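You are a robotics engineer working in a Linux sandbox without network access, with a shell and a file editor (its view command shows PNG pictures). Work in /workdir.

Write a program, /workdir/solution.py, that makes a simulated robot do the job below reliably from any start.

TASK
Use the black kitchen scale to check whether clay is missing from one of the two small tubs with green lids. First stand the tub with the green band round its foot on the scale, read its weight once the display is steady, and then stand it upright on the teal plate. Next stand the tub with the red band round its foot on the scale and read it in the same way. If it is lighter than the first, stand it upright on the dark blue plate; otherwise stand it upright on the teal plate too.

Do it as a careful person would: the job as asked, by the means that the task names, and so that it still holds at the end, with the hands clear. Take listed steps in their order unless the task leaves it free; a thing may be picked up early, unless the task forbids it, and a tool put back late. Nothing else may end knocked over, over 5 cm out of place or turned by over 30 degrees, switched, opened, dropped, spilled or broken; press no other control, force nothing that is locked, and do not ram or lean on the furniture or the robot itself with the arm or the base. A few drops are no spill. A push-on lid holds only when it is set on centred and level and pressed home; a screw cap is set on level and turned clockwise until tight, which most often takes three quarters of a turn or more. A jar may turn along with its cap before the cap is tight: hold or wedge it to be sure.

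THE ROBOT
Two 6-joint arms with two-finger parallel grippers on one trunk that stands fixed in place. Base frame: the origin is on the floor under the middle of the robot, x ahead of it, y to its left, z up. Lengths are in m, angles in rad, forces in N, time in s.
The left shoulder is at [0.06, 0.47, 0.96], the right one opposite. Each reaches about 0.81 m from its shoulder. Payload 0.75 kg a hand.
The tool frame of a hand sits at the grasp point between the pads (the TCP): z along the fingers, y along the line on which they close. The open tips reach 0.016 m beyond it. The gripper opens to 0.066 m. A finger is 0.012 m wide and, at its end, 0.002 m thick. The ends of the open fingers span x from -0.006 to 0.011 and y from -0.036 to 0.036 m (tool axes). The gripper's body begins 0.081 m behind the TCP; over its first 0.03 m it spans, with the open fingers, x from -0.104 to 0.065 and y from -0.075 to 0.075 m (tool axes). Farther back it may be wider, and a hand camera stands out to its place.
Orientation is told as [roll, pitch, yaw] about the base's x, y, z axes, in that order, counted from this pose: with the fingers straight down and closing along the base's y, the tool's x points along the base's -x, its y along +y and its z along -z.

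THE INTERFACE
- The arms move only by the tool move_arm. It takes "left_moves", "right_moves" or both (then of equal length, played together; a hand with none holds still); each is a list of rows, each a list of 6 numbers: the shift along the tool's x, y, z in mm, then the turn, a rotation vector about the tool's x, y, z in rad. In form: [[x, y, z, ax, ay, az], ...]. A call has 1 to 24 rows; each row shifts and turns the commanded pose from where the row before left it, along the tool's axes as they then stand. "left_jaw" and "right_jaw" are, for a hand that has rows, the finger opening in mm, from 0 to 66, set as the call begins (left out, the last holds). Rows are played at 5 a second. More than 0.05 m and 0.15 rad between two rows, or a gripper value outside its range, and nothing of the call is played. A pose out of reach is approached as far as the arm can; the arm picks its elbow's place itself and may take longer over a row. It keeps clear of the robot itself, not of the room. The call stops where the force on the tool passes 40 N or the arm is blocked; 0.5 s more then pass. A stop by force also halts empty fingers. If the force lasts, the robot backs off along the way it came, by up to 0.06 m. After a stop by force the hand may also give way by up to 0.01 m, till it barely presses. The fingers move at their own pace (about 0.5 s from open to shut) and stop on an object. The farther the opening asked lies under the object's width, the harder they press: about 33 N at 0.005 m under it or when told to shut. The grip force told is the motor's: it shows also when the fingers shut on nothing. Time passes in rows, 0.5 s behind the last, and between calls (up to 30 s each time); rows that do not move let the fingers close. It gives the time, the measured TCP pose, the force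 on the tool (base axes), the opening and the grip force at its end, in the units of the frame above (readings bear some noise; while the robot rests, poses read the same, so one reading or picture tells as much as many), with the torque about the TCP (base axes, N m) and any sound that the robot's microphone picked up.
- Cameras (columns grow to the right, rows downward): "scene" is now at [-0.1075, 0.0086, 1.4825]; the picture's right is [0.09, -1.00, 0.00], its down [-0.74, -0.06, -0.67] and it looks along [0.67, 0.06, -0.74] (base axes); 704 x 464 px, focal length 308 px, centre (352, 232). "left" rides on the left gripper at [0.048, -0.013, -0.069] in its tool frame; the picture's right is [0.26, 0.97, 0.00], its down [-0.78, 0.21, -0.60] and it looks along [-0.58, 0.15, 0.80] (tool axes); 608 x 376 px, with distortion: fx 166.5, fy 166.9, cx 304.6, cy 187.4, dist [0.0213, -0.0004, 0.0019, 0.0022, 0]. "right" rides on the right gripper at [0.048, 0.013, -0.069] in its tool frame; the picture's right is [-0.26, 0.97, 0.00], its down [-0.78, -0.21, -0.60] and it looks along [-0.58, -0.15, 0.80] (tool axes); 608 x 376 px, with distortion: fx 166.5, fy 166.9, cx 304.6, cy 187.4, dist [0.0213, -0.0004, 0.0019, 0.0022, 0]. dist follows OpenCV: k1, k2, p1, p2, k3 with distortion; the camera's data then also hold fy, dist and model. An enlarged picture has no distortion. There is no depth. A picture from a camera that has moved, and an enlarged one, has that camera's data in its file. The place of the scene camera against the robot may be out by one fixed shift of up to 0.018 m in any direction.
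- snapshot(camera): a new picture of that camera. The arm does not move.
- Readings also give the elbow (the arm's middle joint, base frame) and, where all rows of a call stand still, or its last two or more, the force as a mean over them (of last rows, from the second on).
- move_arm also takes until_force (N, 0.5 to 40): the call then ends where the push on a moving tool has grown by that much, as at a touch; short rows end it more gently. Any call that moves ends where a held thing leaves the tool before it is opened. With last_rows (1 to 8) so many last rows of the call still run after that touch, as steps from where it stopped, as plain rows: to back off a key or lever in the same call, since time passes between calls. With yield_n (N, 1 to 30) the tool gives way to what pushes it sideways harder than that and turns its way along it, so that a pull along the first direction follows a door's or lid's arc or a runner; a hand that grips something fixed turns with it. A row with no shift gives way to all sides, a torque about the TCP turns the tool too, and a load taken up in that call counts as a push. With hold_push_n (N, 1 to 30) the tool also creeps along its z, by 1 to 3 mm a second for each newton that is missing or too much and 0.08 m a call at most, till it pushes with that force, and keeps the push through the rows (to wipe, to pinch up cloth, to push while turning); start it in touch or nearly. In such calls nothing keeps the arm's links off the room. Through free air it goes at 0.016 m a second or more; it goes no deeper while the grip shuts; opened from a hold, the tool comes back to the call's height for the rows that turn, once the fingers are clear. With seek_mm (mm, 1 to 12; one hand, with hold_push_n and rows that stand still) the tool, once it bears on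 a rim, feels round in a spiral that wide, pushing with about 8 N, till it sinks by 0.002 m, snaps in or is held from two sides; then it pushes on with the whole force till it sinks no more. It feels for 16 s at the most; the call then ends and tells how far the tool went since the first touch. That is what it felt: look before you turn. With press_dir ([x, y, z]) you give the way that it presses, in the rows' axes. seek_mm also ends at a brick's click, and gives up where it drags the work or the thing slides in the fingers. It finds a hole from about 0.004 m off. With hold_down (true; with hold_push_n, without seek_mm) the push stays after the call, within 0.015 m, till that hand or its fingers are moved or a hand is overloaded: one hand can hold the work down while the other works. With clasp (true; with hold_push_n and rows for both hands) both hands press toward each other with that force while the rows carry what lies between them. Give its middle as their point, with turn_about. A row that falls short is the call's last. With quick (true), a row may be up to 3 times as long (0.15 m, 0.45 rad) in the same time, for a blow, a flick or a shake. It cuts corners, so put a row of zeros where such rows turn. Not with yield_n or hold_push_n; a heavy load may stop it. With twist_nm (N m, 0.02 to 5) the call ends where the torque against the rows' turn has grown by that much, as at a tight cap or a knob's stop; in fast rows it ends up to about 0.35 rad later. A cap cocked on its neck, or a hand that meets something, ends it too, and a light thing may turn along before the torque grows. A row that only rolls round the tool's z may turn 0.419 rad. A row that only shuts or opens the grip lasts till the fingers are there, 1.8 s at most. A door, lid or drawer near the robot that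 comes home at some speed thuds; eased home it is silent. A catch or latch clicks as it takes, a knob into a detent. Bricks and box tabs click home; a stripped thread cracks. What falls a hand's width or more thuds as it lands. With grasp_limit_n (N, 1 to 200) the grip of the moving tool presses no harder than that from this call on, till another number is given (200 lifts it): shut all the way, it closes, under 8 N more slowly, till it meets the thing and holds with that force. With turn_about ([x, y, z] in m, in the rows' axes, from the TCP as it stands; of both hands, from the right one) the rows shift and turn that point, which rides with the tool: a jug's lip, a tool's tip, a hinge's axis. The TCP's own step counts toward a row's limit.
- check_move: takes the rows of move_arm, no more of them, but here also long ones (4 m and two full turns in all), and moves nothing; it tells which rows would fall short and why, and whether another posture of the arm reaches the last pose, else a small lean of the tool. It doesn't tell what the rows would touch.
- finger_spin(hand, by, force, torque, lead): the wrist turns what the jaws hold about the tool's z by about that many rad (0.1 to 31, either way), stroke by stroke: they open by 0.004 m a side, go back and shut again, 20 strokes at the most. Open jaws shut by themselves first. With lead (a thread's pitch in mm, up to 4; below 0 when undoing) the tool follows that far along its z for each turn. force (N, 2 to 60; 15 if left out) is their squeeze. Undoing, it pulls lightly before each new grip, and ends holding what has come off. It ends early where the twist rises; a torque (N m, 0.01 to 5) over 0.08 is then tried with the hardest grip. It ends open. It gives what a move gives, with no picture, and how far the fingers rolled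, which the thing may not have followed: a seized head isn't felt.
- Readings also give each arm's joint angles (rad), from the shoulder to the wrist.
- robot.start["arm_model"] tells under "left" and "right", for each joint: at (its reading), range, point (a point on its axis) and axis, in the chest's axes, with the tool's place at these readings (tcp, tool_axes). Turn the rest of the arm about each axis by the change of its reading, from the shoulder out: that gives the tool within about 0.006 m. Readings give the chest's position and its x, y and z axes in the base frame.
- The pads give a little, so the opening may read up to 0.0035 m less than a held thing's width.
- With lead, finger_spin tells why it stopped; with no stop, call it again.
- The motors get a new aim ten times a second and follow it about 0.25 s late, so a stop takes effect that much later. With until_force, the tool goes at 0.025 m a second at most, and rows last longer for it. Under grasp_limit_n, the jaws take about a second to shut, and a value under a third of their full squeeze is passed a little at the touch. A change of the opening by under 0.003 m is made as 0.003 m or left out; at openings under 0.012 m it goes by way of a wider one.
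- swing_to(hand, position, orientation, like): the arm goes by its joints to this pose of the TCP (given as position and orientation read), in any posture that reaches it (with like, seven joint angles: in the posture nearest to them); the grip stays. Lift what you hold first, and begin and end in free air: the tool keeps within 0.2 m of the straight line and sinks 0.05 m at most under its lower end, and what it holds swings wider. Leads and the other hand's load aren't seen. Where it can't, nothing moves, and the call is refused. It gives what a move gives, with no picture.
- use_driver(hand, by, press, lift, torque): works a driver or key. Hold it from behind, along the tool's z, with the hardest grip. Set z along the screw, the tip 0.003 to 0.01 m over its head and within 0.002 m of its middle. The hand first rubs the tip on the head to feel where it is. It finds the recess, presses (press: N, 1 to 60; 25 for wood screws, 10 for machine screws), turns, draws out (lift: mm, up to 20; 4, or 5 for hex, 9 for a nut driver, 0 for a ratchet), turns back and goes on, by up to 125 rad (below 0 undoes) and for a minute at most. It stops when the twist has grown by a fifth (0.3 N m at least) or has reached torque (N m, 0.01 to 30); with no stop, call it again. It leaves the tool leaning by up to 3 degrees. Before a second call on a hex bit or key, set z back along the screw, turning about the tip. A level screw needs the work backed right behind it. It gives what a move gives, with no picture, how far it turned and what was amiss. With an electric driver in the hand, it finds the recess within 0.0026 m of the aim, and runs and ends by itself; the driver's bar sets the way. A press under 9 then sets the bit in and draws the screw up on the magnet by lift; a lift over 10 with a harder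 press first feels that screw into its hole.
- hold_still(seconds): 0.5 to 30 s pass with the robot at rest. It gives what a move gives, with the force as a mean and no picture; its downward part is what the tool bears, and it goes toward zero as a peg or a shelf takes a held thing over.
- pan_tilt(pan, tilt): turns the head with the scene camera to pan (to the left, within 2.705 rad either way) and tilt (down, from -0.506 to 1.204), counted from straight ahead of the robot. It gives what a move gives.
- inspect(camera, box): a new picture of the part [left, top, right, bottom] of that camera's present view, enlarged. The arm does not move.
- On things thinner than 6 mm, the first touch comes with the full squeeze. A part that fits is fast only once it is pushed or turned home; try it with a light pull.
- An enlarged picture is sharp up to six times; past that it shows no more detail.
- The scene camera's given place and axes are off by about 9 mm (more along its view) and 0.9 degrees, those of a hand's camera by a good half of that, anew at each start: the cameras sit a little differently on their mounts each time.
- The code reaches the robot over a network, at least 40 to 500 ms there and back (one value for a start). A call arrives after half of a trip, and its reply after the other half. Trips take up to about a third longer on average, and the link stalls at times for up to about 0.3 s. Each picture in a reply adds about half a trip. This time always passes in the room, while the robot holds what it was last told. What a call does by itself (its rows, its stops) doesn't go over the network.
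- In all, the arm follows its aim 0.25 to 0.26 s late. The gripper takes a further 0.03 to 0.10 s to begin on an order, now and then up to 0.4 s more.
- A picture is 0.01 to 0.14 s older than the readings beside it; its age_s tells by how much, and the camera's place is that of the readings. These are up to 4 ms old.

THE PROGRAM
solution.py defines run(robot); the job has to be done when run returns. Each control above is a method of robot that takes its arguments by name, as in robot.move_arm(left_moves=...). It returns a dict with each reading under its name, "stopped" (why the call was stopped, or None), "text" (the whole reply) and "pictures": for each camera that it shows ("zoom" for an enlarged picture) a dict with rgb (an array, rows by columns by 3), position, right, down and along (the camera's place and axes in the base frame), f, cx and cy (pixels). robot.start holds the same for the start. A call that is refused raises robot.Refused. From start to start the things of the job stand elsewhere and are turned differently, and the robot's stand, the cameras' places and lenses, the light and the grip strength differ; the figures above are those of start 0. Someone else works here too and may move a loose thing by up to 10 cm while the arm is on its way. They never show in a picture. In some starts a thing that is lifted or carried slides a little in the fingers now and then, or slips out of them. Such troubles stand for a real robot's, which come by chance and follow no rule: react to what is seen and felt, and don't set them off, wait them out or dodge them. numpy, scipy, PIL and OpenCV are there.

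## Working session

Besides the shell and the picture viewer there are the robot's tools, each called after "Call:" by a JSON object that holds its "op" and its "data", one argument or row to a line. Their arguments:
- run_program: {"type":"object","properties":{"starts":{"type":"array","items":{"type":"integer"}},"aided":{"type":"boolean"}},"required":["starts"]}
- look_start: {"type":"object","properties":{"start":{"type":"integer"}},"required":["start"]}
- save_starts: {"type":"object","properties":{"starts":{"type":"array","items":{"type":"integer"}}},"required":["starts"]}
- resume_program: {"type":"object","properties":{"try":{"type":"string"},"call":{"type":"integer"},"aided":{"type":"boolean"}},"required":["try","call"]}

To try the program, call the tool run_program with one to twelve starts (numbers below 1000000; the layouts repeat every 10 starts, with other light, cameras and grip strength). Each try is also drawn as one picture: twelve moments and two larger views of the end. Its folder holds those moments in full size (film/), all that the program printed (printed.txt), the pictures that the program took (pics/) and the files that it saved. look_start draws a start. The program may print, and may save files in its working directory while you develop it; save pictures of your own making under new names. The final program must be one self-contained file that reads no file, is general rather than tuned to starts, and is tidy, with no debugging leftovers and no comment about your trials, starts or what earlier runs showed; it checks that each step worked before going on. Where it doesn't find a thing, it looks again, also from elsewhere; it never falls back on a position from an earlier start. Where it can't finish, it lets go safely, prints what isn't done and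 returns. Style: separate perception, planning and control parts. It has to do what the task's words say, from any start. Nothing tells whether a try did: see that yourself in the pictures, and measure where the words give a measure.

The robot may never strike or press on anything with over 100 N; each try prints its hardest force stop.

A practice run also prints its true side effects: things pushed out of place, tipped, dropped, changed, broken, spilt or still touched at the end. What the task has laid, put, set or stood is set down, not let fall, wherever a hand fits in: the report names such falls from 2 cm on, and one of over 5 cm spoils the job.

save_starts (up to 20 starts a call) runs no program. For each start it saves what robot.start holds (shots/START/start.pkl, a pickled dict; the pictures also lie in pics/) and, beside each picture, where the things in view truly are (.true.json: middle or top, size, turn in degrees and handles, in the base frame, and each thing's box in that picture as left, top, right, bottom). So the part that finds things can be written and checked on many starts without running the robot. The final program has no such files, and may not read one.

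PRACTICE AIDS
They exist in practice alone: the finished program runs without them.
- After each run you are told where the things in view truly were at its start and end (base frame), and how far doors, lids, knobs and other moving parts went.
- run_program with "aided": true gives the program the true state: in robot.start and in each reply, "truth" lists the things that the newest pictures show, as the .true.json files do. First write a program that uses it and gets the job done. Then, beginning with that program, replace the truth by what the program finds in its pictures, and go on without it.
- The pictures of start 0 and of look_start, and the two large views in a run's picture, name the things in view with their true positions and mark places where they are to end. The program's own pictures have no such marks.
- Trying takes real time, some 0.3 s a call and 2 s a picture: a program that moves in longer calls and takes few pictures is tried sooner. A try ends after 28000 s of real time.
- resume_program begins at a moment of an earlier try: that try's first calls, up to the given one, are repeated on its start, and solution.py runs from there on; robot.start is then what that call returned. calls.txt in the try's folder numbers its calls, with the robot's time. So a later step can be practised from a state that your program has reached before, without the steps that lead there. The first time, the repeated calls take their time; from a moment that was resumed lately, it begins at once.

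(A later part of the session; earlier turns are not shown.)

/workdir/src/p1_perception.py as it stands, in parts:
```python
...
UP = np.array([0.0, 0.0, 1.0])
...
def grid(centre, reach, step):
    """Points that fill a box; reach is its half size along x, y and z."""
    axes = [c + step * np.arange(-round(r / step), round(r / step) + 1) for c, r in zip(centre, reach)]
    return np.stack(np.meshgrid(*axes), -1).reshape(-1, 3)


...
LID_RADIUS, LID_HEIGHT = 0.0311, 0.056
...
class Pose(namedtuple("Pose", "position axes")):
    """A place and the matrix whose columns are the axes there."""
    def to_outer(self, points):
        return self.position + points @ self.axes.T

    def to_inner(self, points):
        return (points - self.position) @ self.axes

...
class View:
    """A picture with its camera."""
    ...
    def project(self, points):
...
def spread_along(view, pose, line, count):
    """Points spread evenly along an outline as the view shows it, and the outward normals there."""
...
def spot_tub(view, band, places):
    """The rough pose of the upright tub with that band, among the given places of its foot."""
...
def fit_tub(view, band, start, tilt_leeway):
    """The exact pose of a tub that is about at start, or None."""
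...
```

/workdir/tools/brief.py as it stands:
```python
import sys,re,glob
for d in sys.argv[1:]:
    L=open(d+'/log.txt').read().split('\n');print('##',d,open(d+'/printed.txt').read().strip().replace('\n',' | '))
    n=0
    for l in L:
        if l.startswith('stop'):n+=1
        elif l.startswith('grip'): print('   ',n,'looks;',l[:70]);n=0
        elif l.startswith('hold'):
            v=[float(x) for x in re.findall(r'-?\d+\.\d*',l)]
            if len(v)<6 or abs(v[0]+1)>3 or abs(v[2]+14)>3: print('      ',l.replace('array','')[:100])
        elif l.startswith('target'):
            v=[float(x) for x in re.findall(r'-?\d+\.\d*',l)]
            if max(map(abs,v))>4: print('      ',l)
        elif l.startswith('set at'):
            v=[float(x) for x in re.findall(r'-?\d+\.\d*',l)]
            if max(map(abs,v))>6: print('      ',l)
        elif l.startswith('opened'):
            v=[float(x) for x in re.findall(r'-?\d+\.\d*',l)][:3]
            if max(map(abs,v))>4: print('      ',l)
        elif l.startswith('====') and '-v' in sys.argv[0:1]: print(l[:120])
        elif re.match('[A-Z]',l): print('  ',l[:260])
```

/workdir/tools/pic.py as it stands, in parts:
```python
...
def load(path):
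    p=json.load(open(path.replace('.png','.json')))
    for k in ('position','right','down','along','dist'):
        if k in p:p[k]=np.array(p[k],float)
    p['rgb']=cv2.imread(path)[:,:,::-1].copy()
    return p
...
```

Call:
{"op": "run_program", "data": {
  "starts": [1,4,5,6,7,8,9,10]
}}

```text
start 1: the program ran to its end; ended at 174 s after 185 calls; force stops 0; side effects: none; picture: runs/009_start1/film.png
truly, at the start (base frame, m): modelling clay tub middle [0.38, 0.24, 0.929], turned 90.0 degrees; kitchen scale pan top [0.43, 0.062, 0.918], turned 180.0 degrees; side plate middle [0.385, 0.463, 0.911], turned 5.0 degrees; modelling clay tub middle [0.38, -0.07, 0.929], turned 90.0 degrees; side plate middle [0.43, -0.2, 0.911], turned 90.0 degrees; lid middle [0.38, 0.24, 0.956], turned 90.0 degrees; lid middle [0.38, -0.07, 0.956], turned 90.0 degrees; kitchen scale tare button middle [0.375, 0.166, 0.919], slid to -0.0 (shut 0.0, open 0.002); kitchen scale middle [0.43, 0.08, 0.909], turned 180.0 degrees; rice cooker heat dial middle [0.583, 0.16, 0.952], turned to 210.0 degrees (shut 210.0, open 0.0); slow cooker heat dial middle [0.583, -0.27, 0.952], turned to 210.0 degrees (shut 210.0, open 0.0); rice cooker lid middle [0.713, 0.16, 1.115], turned -90.0 degrees; side plate middle [0.435, -0.4, 0.911], turned 90.0 degrees; rice cooker middle [0.713, 0.16, 0.995], turned -90.0 degrees; stand mixer beater middle [0.6, 0.57, 1.031], turned to 0.0 degrees (shut 0.0, open 180.0); mixer bowl middle [0.6, 0.552, 1.016], turned -90.0 degrees
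truly, at the end (base frame, m): modelling clay tub middle [0.391, 0.471, 0.934], turned 128.0 degrees; kitchen scale pan top [0.43, 0.062, 0.918], turned 180.0 degrees; side plate middle [0.385, 0.463, 0.911], turned 4.0 degrees; modelling clay tub middle [0.429, -0.202, 0.934], turned 82.0 degrees; side plate middle [0.43, -0.2, 0.911], turned 90.0 degrees; lid middle [0.391, 0.471, 0.961], turned 128.0 degrees; crust crumb middle [0.395, -0.53, 0.903], turned 165.0 degrees; crust crumb middle [0.41, -0.575, 0.903], turned 50.0 degrees; crust crumb middle [0.44, -0.55, 0.903], turned 100.0 degrees; crust crumb middle [0.455, -0.59, 0.903], turned -140.0 degrees; stirring stick middle [0.366, -0.7, 0.904], turned 90.0 degrees; side plate middle [0.435, -0.4, 0.911], turned 90.0 degrees; sponge middle [0.41, 0.72, 0.916]; cereal bowl middle [0.45, -0.75, 0.929], turned 90.0 degrees; stand mixer beater middle [0.6, 0.57, 1.031], turned to 0.0 degrees (shut 0.0, open 180.0); mixer bowl middle [0.6, 0.552, 1.016], turned -90.0 degrees
truly, parts that move: kitchen scale tare button slides from 0 (shut) to 2 (open) mm: -0 at the start, -0 to -0 on the way, -0 at the end; rice cooker heat dial turns from 210 (shut) to 0 (open) degrees: 210 at the start, 210 to 210 on the way, 210 at the end; slow cooker heat dial turns from 210 (shut) to 0 (open) degrees: 210 at the start, 210 to 210 on the way, 210 at the end; stand mixer beater turns from 0 (shut) to 180 (open) degrees: 0 at the start, 0 to 0 on the way, 0 at the end; stand mixer head turns from 0 (shut) to 50 (open) degrees: -0 at the start, -0 to -0 on the way, -0 at the end; utensil drawer slides from 0 (shut) to 390 (open) mm: 0 at the start, 0 to 0 on the way, 0 at the end; left top counter drawer slides from 0 (shut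) to 390 (open) mm: 0 at the start, 0 to 0 on the way, 0 at the end; sandwich press plate turns from 0 (shut) to 100 (open) degrees: -0 at the start, -0 to -0 on the way, -0 at the end
The green-banded tub weighs 106 g.
The red-banded tub weighs 36 g.

start 4: the program ran to its end; ended at 168 s after 183 calls; force stops 0; side effects: none; picture: runs/009_start4/film.png
truly, at the start (base frame, m): modelling clay tub middle [0.43, 0.19, 0.929], turned 90.0 degrees; kitchen scale pan top [0.48, 0.012, 0.918], turned -180.0 degrees; side plate middle [0.419, 0.384, 0.911], turned -89.0 degrees; modelling clay tub middle [0.43, -0.12, 0.929], turned 90.0 degrees; side plate middle [0.48, -0.25, 0.911], turned 90.0 degrees; lid middle [0.43, 0.19, 0.956], turned 90.0 degrees; lid middle [0.43, -0.12, 0.956], turned 90.0 degrees; kitchen scale tare button middle [0.425, 0.116, 0.919], slid to -0.0 (shut 0.0, open 0.002); kitchen scale middle [0.48, 0.03, 0.909], turned -180.0 degrees; rice cooker heat dial middle [0.633, 0.11, 0.952], turned to 210.0 degrees (shut 210.0, open 0.0)
truly, at the end (base frame, m): modelling clay tub middle [0.421, 0.387, 0.934], turned 113.0 degrees; kitchen scale pan top [0.48, 0.012, 0.918], turned -180.0 degrees; side plate middle [0.419, 0.384, 0.911], turned -89.0 degrees; modelling clay tub middle [0.487, -0.252, 0.934], turned 73.0 degrees; side plate middle [0.48, -0.25, 0.911], turned 90.0 degrees; lid middle [0.421, 0.387, 0.961], turned 113.0 degrees; crust crumb middle [0.445, -0.58, 0.903], turned 165.0 degrees; crust crumb middle [0.46, -0.625, 0.903], turned 50.0 degrees; sponge middle [0.46, 0.67, 0.916]; crust crumb middle [0.49, -0.6, 0.903], turned 100.0 degrees; side plate middle [0.485, -0.45, 0.911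], turned 90.0 degrees; crust crumb middle [0.505, -0.64, 0.903], turned -140.0 degrees; stirring stick middle [0.416, -0.75, 0.904], turned 90.0 degrees; cereal bowl middle [0.46, 0.82, 0.929], turned 90.0 degrees; stand mixer beater middle [0.65, 0.52, 1.031], turned to 0.0 degrees (shut 0.0, open 180.0); cereal bowl middle [0.5, -0.8, 0.929], turned 90.0 degrees
truly, parts that move: kitchen scale tare button slides from 0 (shut) to 2 (open) mm: -0 at the start, -0 to -0 on the way, -0 at the end; rice cooker heat dial turns from 210 (shut) to 0 (open) degrees: 210 at the start, 210 to 210 on the way, 210 at the end; stand mixer head turns from 0 (shut) to 50 (open) degrees: -0 at the start, -0 to -0 on the way, -0 at the end; stand mixer beater turns from 0 (shut) to 180 (open) degrees: 0 at the start, 0 to 0 on the way, 0 at the end; dishwasher start button slides from 0 (shut) to 2 (open) mm: -0 at the start, -0 to -0 on the way, -0 at the end; slow cooker heat dial turns from 210 (shut) to 0 (open) degrees: 210 at the start, 210 to 210 on the way, 210 at the end; utensil drawer slides from 0 (shut) to 390 (open) mm: 0 at the start, 0 to 0 on the way, 0 at the end; left top counter drawer slides from 0 (shut) to 390 (open) mm: 0 at the start, 0 to 0 on the way, 0 at the end
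The green-banded tub weighs 106 g.
The red-banded tub weighs 36 g.

start 5: the program ran to its end; ended at 249 s after 189 calls; force stops 0; side effects: none; picture: runs/009_start5/film.png
truly, at the start (base frame, m): modelling clay tub middle [0.38, 0.24, 0.929], turned 90.0 degrees; kitchen scale pan top [0.43, 0.062, 0.918], turned 180.0 degrees; side plate middle [0.373, 0.4, 0.911], turned -88.0 degrees; modelling clay tub middle [0.38, -0.07, 0.929], turned 90.0 degrees; side plate middle [0.43, -0.2, 0.911], turned 90.0 degrees; lid middle [0.38, 0.24, 0.956], turned 90.0 degrees; lid middle [0.38, -0.07, 0.956], turned 90.0 degrees; kitchen scale tare button middle [0.375, 0.166, 0.919], slid to -0.0 (shut 0.0, open 0.002); kitchen scale middle [0.43, 0.08, 0.909], turned 180.0 degrees; rice cooker heat dial middle [0.583, 0.16, 0.952], turned to 210.0 degrees (shut 210.0, open 0.0); slow cooker heat dial middle [0.583, -0.27, 0.952], turned to 210.0 degrees (shut 210.0, open 0.0); rice cooker lid middle [0.713, 0.16, 1.115], turned -90.0 degrees; mixer bowl middle [0.6, 0.552, 1.016], turned -90.0 degrees; side plate middle [0.435, -0.4, 0.911], turned 90.0 degrees; rice cooker middle [0.713, 0.16, 0.995], turned -90.0 degrees; utensil drawer middle [0.531, -0.028, 0.745], slid to 0.0 (shut 0.0, open 0.39)
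truly, at the end (base frame, m): modelling clay tub middle [0.371, 0.397, 0.934], turned 116.0 degrees; kitchen scale pan top [0.43, 0.062, 0.918], turned 180.0 degrees; side plate middle [0.373, 0.4, 0.911], turned -88.0 degrees; modelling clay tub middle [0.436, -0.201, 0.934], turned 76.0 degrees; side plate middle [0.43, -0.2, 0.911], turned 90.0 degrees; lid middle [0.371, 0.397, 0.961], turned 116.0 degrees; crust crumb middle [0.395, -0.53, 0.903], turned 165.0 degrees; crust crumb middle [0.41, -0.575, 0.903], turned 50.0 degrees; crust crumb middle [0.44, -0.55, 0.903], turned 100.0 degrees; stirring stick middle [0.366, -0.7, 0.904], turned 90.0 degrees; crust crumb middle [0.455, -0.59, 0.903], turned -140.0 degrees; side plate middle [0.435, -0.4, 0.911], turned 90.0 degrees; sponge middle [0.41, 0.72, 0.916]; cereal bowl middle [0.45, -0.75, 0.929], turned 90.0 degrees; stand mixer beater middle [0.6, 0.57, 1.031], turned to 0.0 degrees (shut 0.0, open 180.0); mixer bowl middle [0.6, 0.552, 1.016], turned -90.0 degrees
truly, parts that move: kitchen scale tare button slides from 0 (shut) to 2 (open) mm: -0 at the start, -0 to -0 on the way, -0 at the end; rice cooker heat dial turns from 210 (shut) to 0 (open) degrees: 210 at the start, 210 to 210 on the way, 210 at the end; slow cooker heat dial turns from 210 (shut) to 0 (open) degrees: 210 at the start, 210 to 210 on the way, 210 at the end; utensil drawer slides from 0 (shut) to 390 (open) mm: 0 at the start, 0 to 0 on the way, 0 at the end; stand mixer head turns from 0 (shut) to 50 (open) degrees: -0 at the start, -0 to -0 on the way, -0 at the end; stand mixer beater turns from 0 (shut) to 180 (open) degrees: 0 at the start, 0 to 0 on the way, 0 at the end; sandwich press plate turns from 0 (shut)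 to 100 (open) degrees: -0 at the start, -0 to -0 on the way, -0 at the end; left top counter drawer slides from 0 (shut) to 390 (open) mm: 0 at the start, 0 to 0 on the way, 0 at the end
The green-banded tub weighs 106 g.
The red-banded tub weighs 36 g.

start 6: the program ran to its end; ended at 189 s after 182 calls; force stops 0; side effects: none; picture: runs/009_start6/film.png
truly, at the start (base frame, m): modelling clay tub middle [0.43, 0.24, 0.929], turned 90.0 degrees; kitchen scale pan top [0.48, 0.062, 0.918], turned -180.0 degrees; side plate middle [0.43, 0.434, 0.911], turned -176.0 degrees; modelling clay tub middle [0.43, -0.07, 0.929], turned 90.0 degrees; side plate middle [0.48, -0.2, 0.911], turned 90.0 degrees; lid middle [0.43, -0.07, 0.956], turned 90.0 degrees; lid middle [0.43, 0.24, 0.956], turned 90.0 degrees; kitchen scale tare button middle [0.425, 0.166, 0.919], slid to -0.0 (shut 0.0, open 0.002); kitchen scale middle [0.48, 0.08, 0.909], turned -180.0 degrees; rice cooker heat dial middle [0.633, 0.16, 0.952], turned to 210.0 degrees (shut 210.0, open 0.0); side plate middle [0.485, -0.4, 0.911], turned 90.0 degrees; slow cooker heat dial middle [0.633, -0.27, 0.952], turned to 210.0 degrees (shut 210.0, open 0.0)
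truly, at the end (base frame, m): modelling clay tub middle [0.428, 0.438, 0.934], turned 114.0 degrees; kitchen scale pan top [0.48, 0.062, 0.918], turned -180.0 degrees; side plate middle [0.43, 0.434, 0.911], turned -176.0 degrees; modelling clay tub middle [0.486, -0.203, 0.934], turned 83.0 degrees; side plate middle [0.48, -0.2, 0.911], turned 90.0 degrees; lid middle [0.428, 0.438, 0.961], turned 114.0 degrees; crust crumb middle [0.445, -0.53, 0.903], turned 165.0 degrees; crust crumb middle [0.46, -0.575, 0.903], turned 50.0 degrees; crust crumb middle [0.49, -0.55, 0.903], turned 100.0 degrees; stirring stick middle [0.416, -0.7, 0.904], turned 90.0 degrees; crust crumb middle [0.505, -0.59, 0.903], turned -140.0 degrees; side plate middle [0.485, -0.4, 0.911], turned 90.0 degrees; sponge middle [0.46, 0.72, 0.916]; cereal bowl middle [0.5, -0.75, 0.929], turned 90.0 degrees; stand mixer beater middle [0.65, 0.57, 1.031], turned to 0.0 degrees (shut 0.0, open 180.0); mixer bowl middle [0.65, 0.552, 1.016], turned -90.0 degrees
truly, parts that move: kitchen scale tare button slides from 0 (shut) to 2 (open) mm: -0 at the start, -0 to -0 on the way, -0 at the end; rice cooker heat dial turns from 210 (shut) to 0 (open) degrees: 210 at the start, 210 to 210 on the way, 210 at the end; slow cooker heat dial turns from 210 (shut) to 0 (open) degrees: 210 at the start, 210 to 210 on the way, 210 at the end; stand mixer beater turns from 0 (shut) to 180 (open) degrees: 0 at the start, 0 to 0 on the way, 0 at the end; dishwasher start button slides from 0 (shut) to 2 (open) mm: -0 at the start, -0 to -0 on the way, -0 at the end; utensil drawer slides from 0 (shut) to 390 (open) mm: 0 at the start, 0 to 0 on the way, 0 at the end; left top counter drawer slides from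 0 (shut) to 390 (open) mm: 0 at the start, 0 to 0 on the way, 0 at the end; gadget drawer slides from 0 (shut) to 390 (open) mm: 0 at the start, 0 to 0 on the way, 0 at the end
The green-banded tub weighs 106 g.
The red-banded tub weighs 36 g.

start 7: the program ran to its end; ended at 159 s after 181 calls; force stops 0; side effects: none; picture: runs/009_start7/film.png
truly, at the start (base frame, m): modelling clay tub middle [0.38, 0.19, 0.929], turned 90.0 degrees; kitchen scale pan top [0.43, 0.012, 0.918], turned 180.0 degrees; side plate middle [0.379, 0.355, 0.911], turned 94.0 degrees; modelling clay tub middle [0.38, -0.12, 0.929], turned 90.0 degrees; side plate middle [0.43, -0.25, 0.911], turned 90.0 degrees; lid middle [0.38, 0.19, 0.956], turned 90.0 degrees; lid middle [0.38, -0.12, 0.956], turned 90.0 degrees; kitchen scale tare button middle [0.375, 0.116, 0.919], slid to -0.0 (shut 0.0, open 0.002); kitchen scale middle [0.43, 0.03, 0.909], turned 180.0 degrees; rice cooker heat dial middle [0.583, 0.11, 0.952], turned to 210.0 degrees (shut 210.0, open 0.0); rice cooker lid middle [0.713, 0.11, 1.115], turned -90.0 degrees; slow cooker heat dial middle [0.583, -0.32, 0.952], turned to 210.0 degrees (shut 210.0, open 0.0); rice cooker middle [0.713, 0.11, 0.995], turned -90.0 degrees; utensil drawer middle [0.531, -0.078, 0.745], slid to 0.0 (shut 0.0, open 0.39); side plate middle [0.435, -0.45, 0.911], turned 90.0 degrees
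truly, at the end (base frame, m): modelling clay tub middle [0.381, 0.357, 0.934], turned 116.0 degrees; kitchen scale pan top [0.43, 0.012, 0.918], turned 180.0 degrees; side plate middle [0.379, 0.355, 0.911], turned 94.0 degrees; modelling clay tub middle [0.435, -0.257, 0.934], turned 73.0 degrees; side plate middle [0.43, -0.25, 0.911], turned 90.0 degrees; crust crumb middle [0.395, -0.58, 0.903], turned 165.0 degrees; crust crumb middle [0.41, -0.625, 0.903], turned 50.0 degrees; lid middle [0.381, 0.357, 0.961], turned 116.0 degrees; sponge middle [0.41, 0.67, 0.916]; crust crumb middle [0.44, -0.6, 0.903], turned 100.0 degrees; side plate middle [0.435, -0.45, 0.911], turned 90.0 degrees; crust crumb middle [0.455, -0.64, 0.903], turned -140.0 degrees; stirring stick middle [0.366, -0.75, 0.904], turned 90.0 degrees; stand mixer beater middle [0.6, 0.52, 1.031], turned to 0.0 degrees (shut 0.0, open 180.0); mixer bowl middle [0.6, 0.502, 1.016], turned -90.0 degrees; cereal bowl middle [0.41, 0.82, 0.929], turned 90.0 degrees
truly, parts that move: kitchen scale tare button slides from 0 (shut) to 2 (open) mm: -0 at the start, -0 to -0 on the way, -0 at the end; rice cooker heat dial turns from 210 (shut) to 0 (open) degrees: 210 at the start, 210 to 210 on the way, 210 at the end; slow cooker heat dial turns from 210 (shut) to 0 (open) degrees: 210 at the start, 210 to 210 on the way, 210 at the end; utensil drawer slides from 0 (shut) to 390 (open) mm: 0 at the start, 0 to 0 on the way, 0 at the end; stand mixer head turns from 0 (shut) to 50 (open) degrees: -0 at the start, -0 to -0 on the way, -0 at the end; stand mixer beater turns from 0 (shut) to 180 (open) degrees: 0 at the start, 0 to 0 on the way, 0 at the end; left top counter drawer slides from 0 (shut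) to 390 (open) mm: 0 at the start, 0 to 0 on the way, 0 at the end; gadget drawer slides from 0 (shut) to 390 (open) mm: 0 at the start, 0 to 0 on the way, 0 at the end
The green-banded tub weighs 106 g.
The red-banded tub weighs 36 g.

start 8: the program ran to its end; ended at 252 s after 244 calls; force stops 0; side effects: none; picture: runs/009_start8/film.png
truly, at the start (base frame, m): modelling clay tub middle [0.43, 0.19, 0.929], turned 90.0 degrees; kitchen scale pan top [0.48, 0.012, 0.918], turned 180.0 degrees; side plate middle [0.48, 0.33, 0.911], turned 90.0 degrees; modelling clay tub middle [0.43, -0.12, 0.929], turned 90.0 degrees; side plate middle [0.48, -0.25, 0.911], turned 90.0 degrees; lid middle [0.43, -0.12, 0.956], turned 90.0 degrees; lid middle [0.43, 0.19, 0.956], turned 90.0 degrees; kitchen scale tare button middle [0.425, 0.116, 0.919], slid to -0.0 (shut 0.0, open 0.002); kitchen scale middle [0.48, 0.03, 0.909], turned 180.0 degrees; rice cooker heat dial middle [0.633, 0.11, 0.952], turned to 210.0 degrees (shut 210.0, open 0.0); slow cooker heat dial middle [0.633, -0.32, 0.952], turned to 210.0 degrees (shut 210.0, open 0.0); side plate middle [0.485, -0.45, 0.911], turned 90.0 degrees
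truly, at the end (base frame, m): modelling clay tub middle [0.474, 0.331, 0.934], turned 106.0 degrees; kitchen scale pan top [0.48, 0.012, 0.918], turned 180.0 degrees; side plate middle [0.48, 0.33, 0.911], turned 90.0 degrees; modelling clay tub middle [0.488, -0.252, 0.934], turned 70.0 degrees; side plate middle [0.48, -0.25, 0.911], turned 90.0 degrees; crust crumb middle [0.445, -0.58, 0.903], turned 165.0 degrees; crust crumb middle [0.46, -0.625, 0.903], turned 50.0 degrees; crust crumb middle [0.49, -0.6, 0.903], turned 100.0 degrees; side plate middle [0.485, -0.45, 0.911], turned 90.0 degrees; sponge middle [0.46, 0.67, 0.916]; crust crumb middle [0.505, -0.64, 0.903], turned -140.0 degrees; stirring stick middle [0.416, -0.75, 0.904], turned 90.0 degrees; lid middle [0.474, 0.331, 0.961], turned 106.0 degrees; cereal bowl middle [0.5, -0.8, 0.929], turned 90.0 degrees; stand mixer beater middle [0.65, 0.52, 1.031], turned to 0.0 degrees (shut 0.0, open 180.0); lid middle [0.488, -0.252, 0.961], turned 70.0 degrees
truly, parts that move: kitchen scale tare button slides from 0 (shut) to 2 (open) mm: -0 at the start, -0 to -0 on the way, -0 at the end; rice cooker heat dial turns from 210 (shut) to 0 (open) degrees: 210 at the start, 210 to 210 on the way, 210 at the end; slow cooker heat dial turns from 210 (shut) to 0 (open) degrees: 210 at the start, 210 to 210 on the way, 210 at the end; stand mixer head turns from 0 (shut) to 50 (open) degrees: -0 at the start, -0 to -0 on the way, -0 at the end; stand mixer beater turns from 0 (shut) to 180 (open) degrees: 0 at the start, 0 to 0 on the way, 0 at the end; dishwasher start button slides from 0 (shut) to 2 (open) mm: -0 at the start, -0 to -0 on the way, -0 at the end; utensil drawer slides from 0 (shut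) to 390 (open) mm: 0 at the start, 0 to 0 on the way, 0 at the end; left top counter drawer slides from 0 (shut) to 390 (open) mm: 0 at the start, 0 to 0 on the way, 0 at the end
Looking again, because the hand doesn't line up with the tub.
Looking again, because the hand doesn't line up with the tub.
The green-banded tub weighs 106 g.
The red-banded tub weighs 36 g.

start 9: the program ran to its end; ended at 255 s after 185 calls; force stops 0; side effects: none; picture: runs/009_start9/film.png
truly, at the start (base frame, m): modelling clay tub middle [0.38, 0.19, 0.929], turned 90.0 degrees; kitchen scale pan top [0.43, 0.012, 0.918], turned -180.0 degrees; side plate middle [0.386, 0.395, 0.911], turned -177.0 degrees; modelling clay tub middle [0.38, -0.12, 0.929], turned 90.0 degrees; side plate middle [0.43, -0.25, 0.911], turned 90.0 degrees; lid middle [0.38, 0.19, 0.956], turned 90.0 degrees; lid middle [0.38, -0.12, 0.956], turned 90.0 degrees; kitchen scale tare button middle [0.375, 0.116, 0.919], slid to -0.0 (shut 0.0, open 0.002); kitchen scale middle [0.43, 0.03, 0.909], turned -180.0 degrees; rice cooker heat dial middle [0.583, 0.11, 0.952], turned to 210.0 degrees (shut 210.0, open 0.0); rice cooker lid middle [0.713, 0.11, 1.115], turned -90.0 degrees; slow cooker heat dial middle [0.583, -0.32, 0.952], turned to 210.0 degrees (shut 210.0, open 0.0); rice cooker middle [0.713, 0.11, 0.995], turned -90.0 degrees; utensil drawer middle [0.531, -0.077, 0.745], slid to 0.0 (shut 0.0, open 0.39)
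truly, at the end (base frame, m): modelling clay tub middle [0.385, 0.399, 0.934], turned 121.0 degrees; kitchen scale pan top [0.43, 0.012, 0.918], turned -180.0 degrees; side plate middle [0.386, 0.395, 0.911], turned -177.0 degrees; modelling clay tub middle [0.43, -0.249, 0.934], turned 73.0 degrees; side plate middle [0.43, -0.25, 0.911], turned 90.0 degrees; crust crumb middle [0.395, -0.58, 0.903], turned 165.0 degrees; lid middle [0.385, 0.399, 0.961], turned 121.0 degrees; crust crumb middle [0.41, -0.625, 0.903], turned 50.0 degrees; crust crumb middle [0.44, -0.6, 0.903], turned 100.0 degrees; side plate middle [0.435, -0.45, 0.911], turned 90.0 degrees; sponge middle [0.41, 0.67, 0.916]; crust crumb middle [0.455, -0.64, 0.903], turned -140.0 degrees; stirring stick middle [0.366, -0.75, 0.904], turned 90.0 degrees; stand mixer beater middle [0.6, 0.52, 1.031], turned to 0.0 degrees (shut 0.0, open 180.0); mixer bowl middle [0.6, 0.502, 1.016], turned -90.0 degrees; lid middle [0.43, -0.249, 0.961], turned 73.0 degrees
truly, parts that move: kitchen scale tare button slides from 0 (shut) to 2 (open) mm: -0 at the start, -0 to -0 on the way, -0 at the end; rice cooker heat dial turns from 210 (shut) to 0 (open) degrees: 210 at the start, 210 to 210 on the way, 210 at the end; slow cooker heat dial turns from 210 (shut) to 0 (open) degrees: 210 at the start, 210 to 210 on the way, 210 at the end; utensil drawer slides from 0 (shut) to 390 (open) mm: 0 at the start, 0 to 0 on the way, 0 at the end; stand mixer beater turns from 0 (shut) to 180 (open) degrees: 0 at the start, 0 to 0 on the way, 0 at the end; stand mixer head turns from 0 (shut) to 50 (open) degrees: -0 at the start, -0 to -0 on the way, -0 at the end; dishwasher start button slides from 0 (shut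) to 2 (open) mm: -0 at the start, -0 to -0 on the way, -0 at the end; left top counter drawer slides from 0 (shut) to 390 (open) mm: 0 at the start, 0 to 0 on the way, 0 at the end
The green-banded tub weighs 106 g.
The red-banded tub weighs 36 g.

start 10: the program ran to its end; ended at 217 s after 192 calls; force stops 0; side effects: none; picture: runs/009_start10/film.png
truly, at the start (base frame, m): modelling clay tub middle [0.38, 0.19, 0.929], turned 90.0 degrees; kitchen scale pan top [0.43, 0.012, 0.918], turned -180.0 degrees; side plate middle [0.375, 0.369, 0.911], turned -5.0 degrees; modelling clay tub middle [0.38, -0.12, 0.929], turned 90.0 degrees; side plate middle [0.43, -0.25, 0.911], turned 90.0 degrees; lid middle [0.38, -0.12, 0.956], turned 90.0 degrees; lid middle [0.38, 0.19, 0.956], turned 90.0 degrees; kitchen scale tare button middle [0.375, 0.116, 0.919], slid to -0.0 (shut 0.0, open 0.002); kitchen scale middle [0.43, 0.03, 0.909], turned -180.0 degrees; rice cooker heat dial middle [0.583, 0.11, 0.952], turned to 210.0 degrees (shut 210.0, open 0.0); slow cooker heat dial middle [0.583, -0.32, 0.952], turned to 210.0 degrees (shut 210.0, open 0.0); side plate middle [0.435, -0.45, 0.911], turned 90.0 degrees
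truly, at the end (base frame, m): modelling clay tub middle [0.378, 0.37, 0.934], turned 113.0 degrees; kitchen scale pan top [0.43, 0.012, 0.918], turned -180.0 degrees; side plate middle [0.375, 0.369, 0.911], turned -5.0 degrees; modelling clay tub middle [0.433, -0.247, 0.934], turned 73.0 degrees; side plate middle [0.43, -0.25, 0.911], turned 90.0 degrees; crust crumb middle [0.395, -0.58, 0.903], turned 165.0 degrees; lid middle [0.378, 0.37, 0.961], turned 113.0 degrees; crust crumb middle [0.41, -0.625, 0.903], turned 50.0 degrees; crust crumb middle [0.44, -0.6, 0.903], turned 100.0 degrees; side plate middle [0.435, -0.45, 0.911], turned 90.0 degrees; sponge middle [0.41, 0.67, 0.916]; crust crumb middle [0.455, -0.64, 0.903], turned -140.0 degrees; stirring stick middle [0.366, -0.75, 0.904], turned 90.0 degrees; stand mixer beater middle [0.6, 0.52, 1.031], turned to 0.0 degrees (shut 0.0, open 180.0); mixer bowl middle [0.6, 0.502, 1.016], turned -90.0 degrees; cereal bowl middle [0.45, -0.8, 0.929], turned 90.0 degrees
truly, parts that move: kitchen scale tare button slides from 0 (shut) to 2 (open) mm: -0 at the start, -0 to -0 on the way, -0 at the end; rice cooker heat dial turns from 210 (shut) to 0 (open) degrees: 210 at the start, 210 to 210 on the way, 210 at the end; slow cooker heat dial turns from 210 (shut) to 0 (open) degrees: 210 at the start, 210 to 210 on the way, 210 at the end; stand mixer beater turns from 0 (shut) to 180 (open) degrees: 0 at the start, 0 to 0 on the way, 0 at the end; stand mixer head turns from 0 (shut) to 50 (open) degrees: -0 at the start, -0 to -0 on the way, -0 at the end; dishwasher start button slides from 0 (shut) to 2 (open) mm: -0 at the start, -0 to -0 on the way, -0 at the end; utensil drawer slides from 0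 (shut) to 390 (open) mm: 0 at the start, 0 to 0 on the way, 0 at the end; left top counter drawer slides from 0 (shut) to 390 (open) mm: 0 at the start, 0 to 0 on the way, 0 at the end
The green-banded tub weighs 106 g.
The red-banded tub weighs 36 g.
```

```bash
cd /workdir; python3 tools/brief.py runs/009_start*; head -42 runs/009_start8/log.txt | cut -c1-130
```

```text
## runs/009_start1 The green-banded tub weighs 106 g. | The red-banded tub weighs 36 g.
    6 looks; grip 0.0577 12.7 offset [22.5 15.4  4.1]
       hold (([ 7.5, -0.6, -7.4]), ([3. , 3.2])) 0.0596
    6 looks; grip 0.0577 12.8 offset [25.9 17.7  5.9]
       hold (([  0.7,  -1. , -18.9]), ([-1.6,  1.2])) 0.0577
       hold None 0.0577
    6 looks; grip 0.0577 12.7 offset [27.9 18.2  6.9]
       hold (([  1.6,  -1. , -19.7]), ([-2.3,  1.5])) 0.0577
    5 looks; grip 0.0577 16.1 offset [18.3  9.5  9.6]
## runs/009_start10 The green-banded tub weighs 106 g. | The red-banded tub weighs 36 g.
    7 looks; grip 0.0578 13.1 offset [-17.6  -5.6  -9.8]
    8 looks; grip 0.058 13.1 offset [-16.8  -4.   -9.1]
    5 looks; grip 0.0576 13.9 offset [-16.4  -3.3 -10.8]
    5 looks; grip 0.0578 13.3 offset [-17.5  -3.6 -12.3]
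## runs/009_start4 The green-banded tub weighs 106 g. | The red-banded tub weighs 36 g.
    5 looks; grip 0.0579 12.9 offset [ 1.8 -6.5  5. ]
       hold (([ -0.4,  -0.8, -17.8]), ([ 0.3, -1. ])) 0.0579
    5 looks; grip 0.0579 12.3 offset [-0.7 -5.   5.7]
    5 looks; grip 0.0581 12.7 offset [ -0.2 -14.1   6.6]
    5 looks; grip 0.0581 16.7 offset [ -0.3 -16.    8.8]
## runs/009_start5 The green-banded tub weighs 106 g. | The red-banded tub weighs 36 g.
    7 looks; grip 0.0572 14.0 offset [-11.1  19.   27.6]
       hold (([ -3.7,  -0.3, -19.1]), ([-3.9, -2.9])) 0.0572
       hold (([ -3.8,  -0.3, -18.7]), ([-4. , -3.2])) 0.0572
    5 looks; grip 0.058 14.8 offset [-12.5  17.8  22.6]
       hold (([ -1.1,   0.1, -10.9]), ([-1.7, -2.7])) 0.058
    6 looks; grip 0.058 14.5 offset [-1.  16.9 10.2]
       set at [2.9 5.6 6.6]
       opened [-1.2 -2.1 -8.4] [-2.2, -4.9, 1.5]
    5 looks; grip 0.058 14.2 offset [-3.2 15.4 15.1]
## runs/009_start6 The green-banded tub weighs 106 g. | The red-banded tub weighs 36 g.
    5 looks; grip 0.0581 13.1 offset [ -5.9 -16.9   9.1]
    5 looks; grip 0.0583 12.2 offset [ -8.  -16.3  10.1]
       hold (([-2. ,  0.7, -8.6]), ([2.1, 1.9])) 0.0583
    5 looks; grip 0.058 13.0 offset [ -8.5 -16.2  10.4]
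    5 looks; grip 0.0581 12.6 offset [-10.  -15.6   5.4]
## runs/009_start7 The green-banded tub weighs 106 g. | The red-banded tub weighs 36 g.
    5 looks; grip 0.0583 15.4 offset [ 4.9 12.2 19.2]
    5 looks; grip 0.058 14.9 offset [ 6.  12.7 20.3]
    7 looks; grip 0.0581 15.7 offset [13.5  7.9 11.6]
       set at [-1.8 -1.7  7.2]
    7 looks; grip 0.0581 16.3 offset [12.1  8.3 14.6]
## runs/009_start8 Looking again, because the hand doesn't line up with the tub. | Looking again, because the hand doesn't line up with the tub. | The green-banded tub weighs 106 g. | The red-banded tub weighs 36 g.
   SETBACK the hand doesn't line up with the tub
   SETBACK the hand doesn't line up with the tub
    30 looks; grip 0.058 12.5 offset [  2.9 -29.6  -1.6]
    5 looks; grip 0.0576 12.7 offset [ -2.  -30.   -4.2]
    6 looks; grip 0.0576 12.8 offset [ -1.3 -24.    1.6]
    5 looks; grip 0.0584 12.2 offset [ -0.4 -25.5   2.6]
## runs/009_start9 The green-banded tub weighs 106 g. | The red-banded tub weighs 36 g.
    5 looks; grip 0.0574 16.1 offset [-2.1  7.2  7.2]
    5 looks; grip 0.0578 12.9 offset [-4.1  7.1  8. ]
    7 looks; grip 0.0574 16.0 offset [-6.9 12.4  4.8]
       hold (([ -2.2,  -0.3, -18.9]), ([-3.7,  1.1])) 0.0574
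    5 looks; grip 0.0578 15.6 offset [-8.9  9.1  5.3]
==== green scale tub [424.7 214.3 898.3] to spot [-57.5 177.1 -17.3] lean 0.5 t 10.8
   go left [-1.8  6.  -1.8] [-8.6, 6.8, -5.5] 0.066
   go left [ 2.2 -6.8  7.1] [-0.7, -2.2, 7.8] 0.066
stop (0.085, 0.055) miss [ 16.7 -13.5 -15.7] lid [432.8 186.8 945.7] axis [ 2.7 -3.3]
   go left [-3.4  4.5 -6.9] [-10.6, 9.2, -0.6] 0.066
stop (0.045, 0.015) miss [ 2.8 -7.4 12.6] lid [427.6 183.7 951.4] axis [ 0.9 -3.1]
   go left [ 1.3 -0.9 -5.2] [-6.2, 6.4, -6.4] 0.066
stop (0.045, 0.015) miss [-0.8  1.5  5.1] lid [429.  184.4 951.3] axis [ 1.  -3.4]
   go left [-4.5 -0.9  4.8] [-12.0, 7.0, -0.9] 0.066
stop (0.022, 0.004) miss [ 3.1  3.2 -4.4] lid [428.9 184.4 951.8] axis [ 1.2 -3.2]
   go left [ 0.8 -0.2  0.3] [-11.9, 7.3, 0.3] 0.066
stop (0.022, 0.004) miss [-1.4 -1.  -0.1] lid [427.9 184.2 951.9] axis [ 0.9 -3.3]
   go left [0.6 0.2 0.6] [-10.5, 9.0, -0.4] 0.066
stop (0.01, 0.0) miss [-0.3 -0.4 -0.4] lid [428.1 184.2 952.2] axis [ 0.9 -3. ]
   go left [ 1.7 -0.8  1.6] [-13.1, 9.0, -2.6] 0.066
stop (0.0, 0.0) miss [-3.6 -0.2 -0.2] lid [426.7 185.2 953.5] axis [ 0.  -3.2]
   go left [ 3.5 -2.1  0.4] [-1.2, 1.0, 1.9] 0.066
stop (0.0, 0.0) miss [-4.1 -0.4 -0.1] lid [426.7 185.2 953.8] axis [-0.3 -3.3]
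   go left [ 0.5  0.7 -5.4] [10.5, -7.7, 2.1] 0.066
stop (0.0, 0.0) miss [ 3.8 -1.4  2.9] lid [429.4 182.7 951.3] axis [ 2.3 -3. ]
   go left [-3.2  3.6 -4.1] [-5.5, 6.4, -6.9] 0.066
stop (0.0, 0.0) miss [ 4.6 -0.6  3.3] lid [429.6 183.1 950.5] axis [ 2.3 -3. ]
   go left [ 0.4 -0.1  4.4] [-8.6, 8.0, -4.4] 0.066
stop (0.0, 0.0) miss [-3.8  0.4 -1.6] lid [427.2 185.4 953.3] axis [ 0.2 -3.4]
SETBACK the hand doesn't line up with the tub
opened [ 0.2 -0.7  0.5] [-7.4, 8.1, -2.9]
   go left [ 3.6 -2.1 -4. ] [12.8, -9.0, 0.3] 0.066
   go left [-3.7  1.3 -5.2] [0.8, 0.4, -9.9] 0.066
   go left [-0.7 -0.2  3.8] [4.9, 0.9, 0.2] 0.066
==== green scale tub [425.  214.4 898.1] to spot [-57.6 177.2 -17.4] lean 0.5 t 39.9
   go left [-0.   4.6 -2.3] [-7.7, 6.5, -3.3] 0.066
   go left [ 3.8 -2.1  8.7] [2.4, 0.0, 8.2] 0.066
stop (0.085, 0.055) miss [ 18.6 -17.7 -17.6] lid [433.8 187.2 945.2] axis [ 2.9 -3.1]
   go left [-4.1  3.5 -8.2] [-10.0, 8.9, 0.3] 0.066
stop (0.045, 0.015) miss [ 2.6 -6.9 14.9] lid [428.  183.5 951.9] axis [ 0.7 -3.2]
   go left [ 1.3 -1.  -7.5] [-4.4, 6.0, -6.7] 0.066
stop (0.045, 0.015) miss [-1.3  1.3  7.3] lid [429.  184.3 951.7] axis [ 0.8 -3.3]
   go left [-2.6 -1.2  7.7] [-11.9, 7.2, 0.3] 0.066
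stop (0.022, 0.004) miss [ 0.9  2.3 -8.2] lid [428.5 184.4 951.2] axis [ 1.4 -3.3]
   go left [ 3.1 -2.9  4.8] [-1.2, -0.4, 5.5] 0.066
stop (0.022, 0.004) miss [-4.2  0.3 -4.2] lid [428.3 184.2 951.8] axis [ 1.  -3.3]
   go left [-3.6  2.5 -4.5] [-12.3, 7.3, 0.3] 0.066
```

```bash
cd /workdir; grep -B12 -A2 'set at \[2.9 5.6' runs/009_start5/log.txt | cut -c1-100; grep -B9 -A2 'set at \[-1.8 -1.7' runs/009_start7/log.txt | cut -c1-100
cat > tools/replay.py <<'EOF'
import sys,pickle;sys.path[:0]=['/workdir/tools','/workdir/src']
from p1_perception import *
import p1_perception as M
np.set_printoptions(precision=1,suppress=True,linewidth=200)
def sights(d):
    out=[]
    with open(d+'/sights.pkl','rb') as f:
        while True:
            try:s=pickle.load(f)
            except EOFError:break
            s['pic']['rgb']=cv2.imdecode(s['pic']['rgb'],1);out.append(s)
    return out
last={}
_f=M.fit_outlines
def spy(view,outlines,start,leeway,reach):
    r=_f(view,outlines,start,leeway,reach);last.update(outlines=outlines,pose=r[0],sup=r[1],start=start);return r
M.fit_outlines=spy
def refit(s):
    v=View(s['pic'],Pose(*s['cam']));last.clear()
    rough=spot_tub(v,s['band'],grid(s['foot'],(s['reach'],)*3,max(s['reach']/10,0.002)))
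    return v,rough and M.fit_tub(v,s['band'],rough,0.1)
def overlay(v,S=2):
    im=cv2.resize((v.rgb**0.8*255).astype(np.uint8),None,fx=S,fy=S,interpolation=cv2.INTER_CUBIC)
    if last:
        for key,col in (('start',(0,255,255)),('pose',(255,0,255))):
            for c,l in last['outlines'](v,last[key]):
                p,_=spread_along(v,last[key],l,50 if key=='pose' else 20)
                for u in v.project(last[key].to_outer(p)):cv2.circle(im,tuple(np.round((u+0.5)*S).astype(int).tolist()),1,col,-1)
    return im[0:260*S,180*S:430*S,::-1]
def sheet(ims,n=3,out='/tmp/a.png'):
    ims=ims+[ims[0]*0]*(-len(ims)%n);cv2.imwrite(out,np.vstack([np.hstack(ims[i:i+n]) for i in range(0,len(ims),n)]))
EOF
cat > /tmp/t5.py <<'EOF'
import sys;sys.path.insert(0,'tools')
from replay import *
ims=[]
for d,idx in (('runs/009_start1',range(11,16)),('runs/009_start5',range(5,9))):
    S=sights(d)
    for i in idx:
        s=S[i];v,t=refit(s);T=Pose(*s['tool'])
        print(d,i,s['t'],t and T.to_inner(t.to_outer(UP*LID_HEIGHT))*1000,t and t.to_outer(UP*LID_HEIGHT)*1000,last.get('sup',0)*100)
        ims.append(overlay(v))
sheet(ims[2:5]+ims[6:9])
EOF
python3 /tmp/t5.py
```

```text
down 7.5 [13.7, 20.5, 12.4] 0.0576
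   go right [0.1 0.1 3. ] [13.8, 18.9, 13.6] 0.0576
down 7.4 [13.8, 18.9, 13.6] 0.0576
   go right [0.1 0.1 2.9] [13.9, 19.5, 15.0] 0.0576
down 7.2 [13.9, 19.5, 15.0] 0.0576
   go right [0.  0.1 3.1] [7.8, 11.2, 13.2] 0.0576
down 7.3 [7.8, 11.2, 13.2] 0.0576
   go right [0.  0.4 2.9] [10.0, 15.2, 16.0] 0.0576
down 7.2 [10.0, 15.2, 16.0] 0.0576
   go right [0.7 0.5 2.2] [11.7, 16.7, 17.2] 0.0576
down 6.3 [11.7, 16.7, 17.2] 0.0576
   go right [-1.  -1.2 -8.8] [-4.2, -5.4, 3.8] 0.0572
set at [2.9 5.6 6.6]
opened [-1.2 -2.1 -8.4] [-2.2, -4.9, 1.5]
   go right [ -0.    0.3 -24.6] [14.1, 19.3, 0.2] 0.0659
   go right [-0.3  0.4 -5.2] [-2.5, -3.8, -0.5] 0.0581
   go right [-1.3 -0.9 -5.3] [-7.7, -8.0, -4.7] 0.0581
   go right [0.1 0.2 3.2] [4.7, 5.4, 2.5] 0.0581
down 6.9 [4.7, 5.4, 2.5] 0.0581
   go right [0.5 0.9 3.9] [5.5, 7.2, 4.0] 0.0581
down 7.8 [5.5, 7.2, 4.0] 0.0581
   go right [0.3 0.2 1.8] [7.1, 9.3, 6.3] 0.0581
down 6.6 [7.1, 9.3, 6.3] 0.0581
   go right [-1.2 -1.5 -8.5] [-7.8, -9.4, -5.4] 0.0581
set at [-1.8 -1.7  7.2]
opened [ 0.1 -0.1  0.5] [-5.2, -8.1, -5.6]
   go right [ 0.9  1.2 -8.6] [13.4, 15.5, -0.9] 0.0659
runs/009_start1 11 63.2 [-17.1   0.2   2.1] [442.2  66.1 970.9] [95.  88.3]
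runs/009_start1 12 64.5 [-8.6  0.4 -9.5] [442.1  66.9 972.1] [81.7 88.3]
runs/009_start1 13 65.5 [ -0.5   0.1 -15.4] [441.2  67.3 972.9] [78.3 86.7]
runs/009_start1 14 70.7 [  0.7  -1.  -18.9] [439.6  68.2 998. ] [65.  88.3]
runs/009_start1 15 80.2 None None [16.7 95. ]
runs/009_start5 5 32.0 [  2.    0.8 -16.3] [376.2 236.5 959.5] [78.3 80. ]
runs/009_start5 6 33.9 [ -3.9   0.7 -18. ] [376.  236.1 959.5] [85. 85.]
runs/009_start5 7 40.0 [ -3.7  -0.3 -19.1] [ 373.8  236.7 1001.5] [80.  86.7]
runs/009_start5 8 45.5 [ -3.8  -0.3 -18.7] [ 425.9   59.1 1000.7] [73.3 90. ]
```

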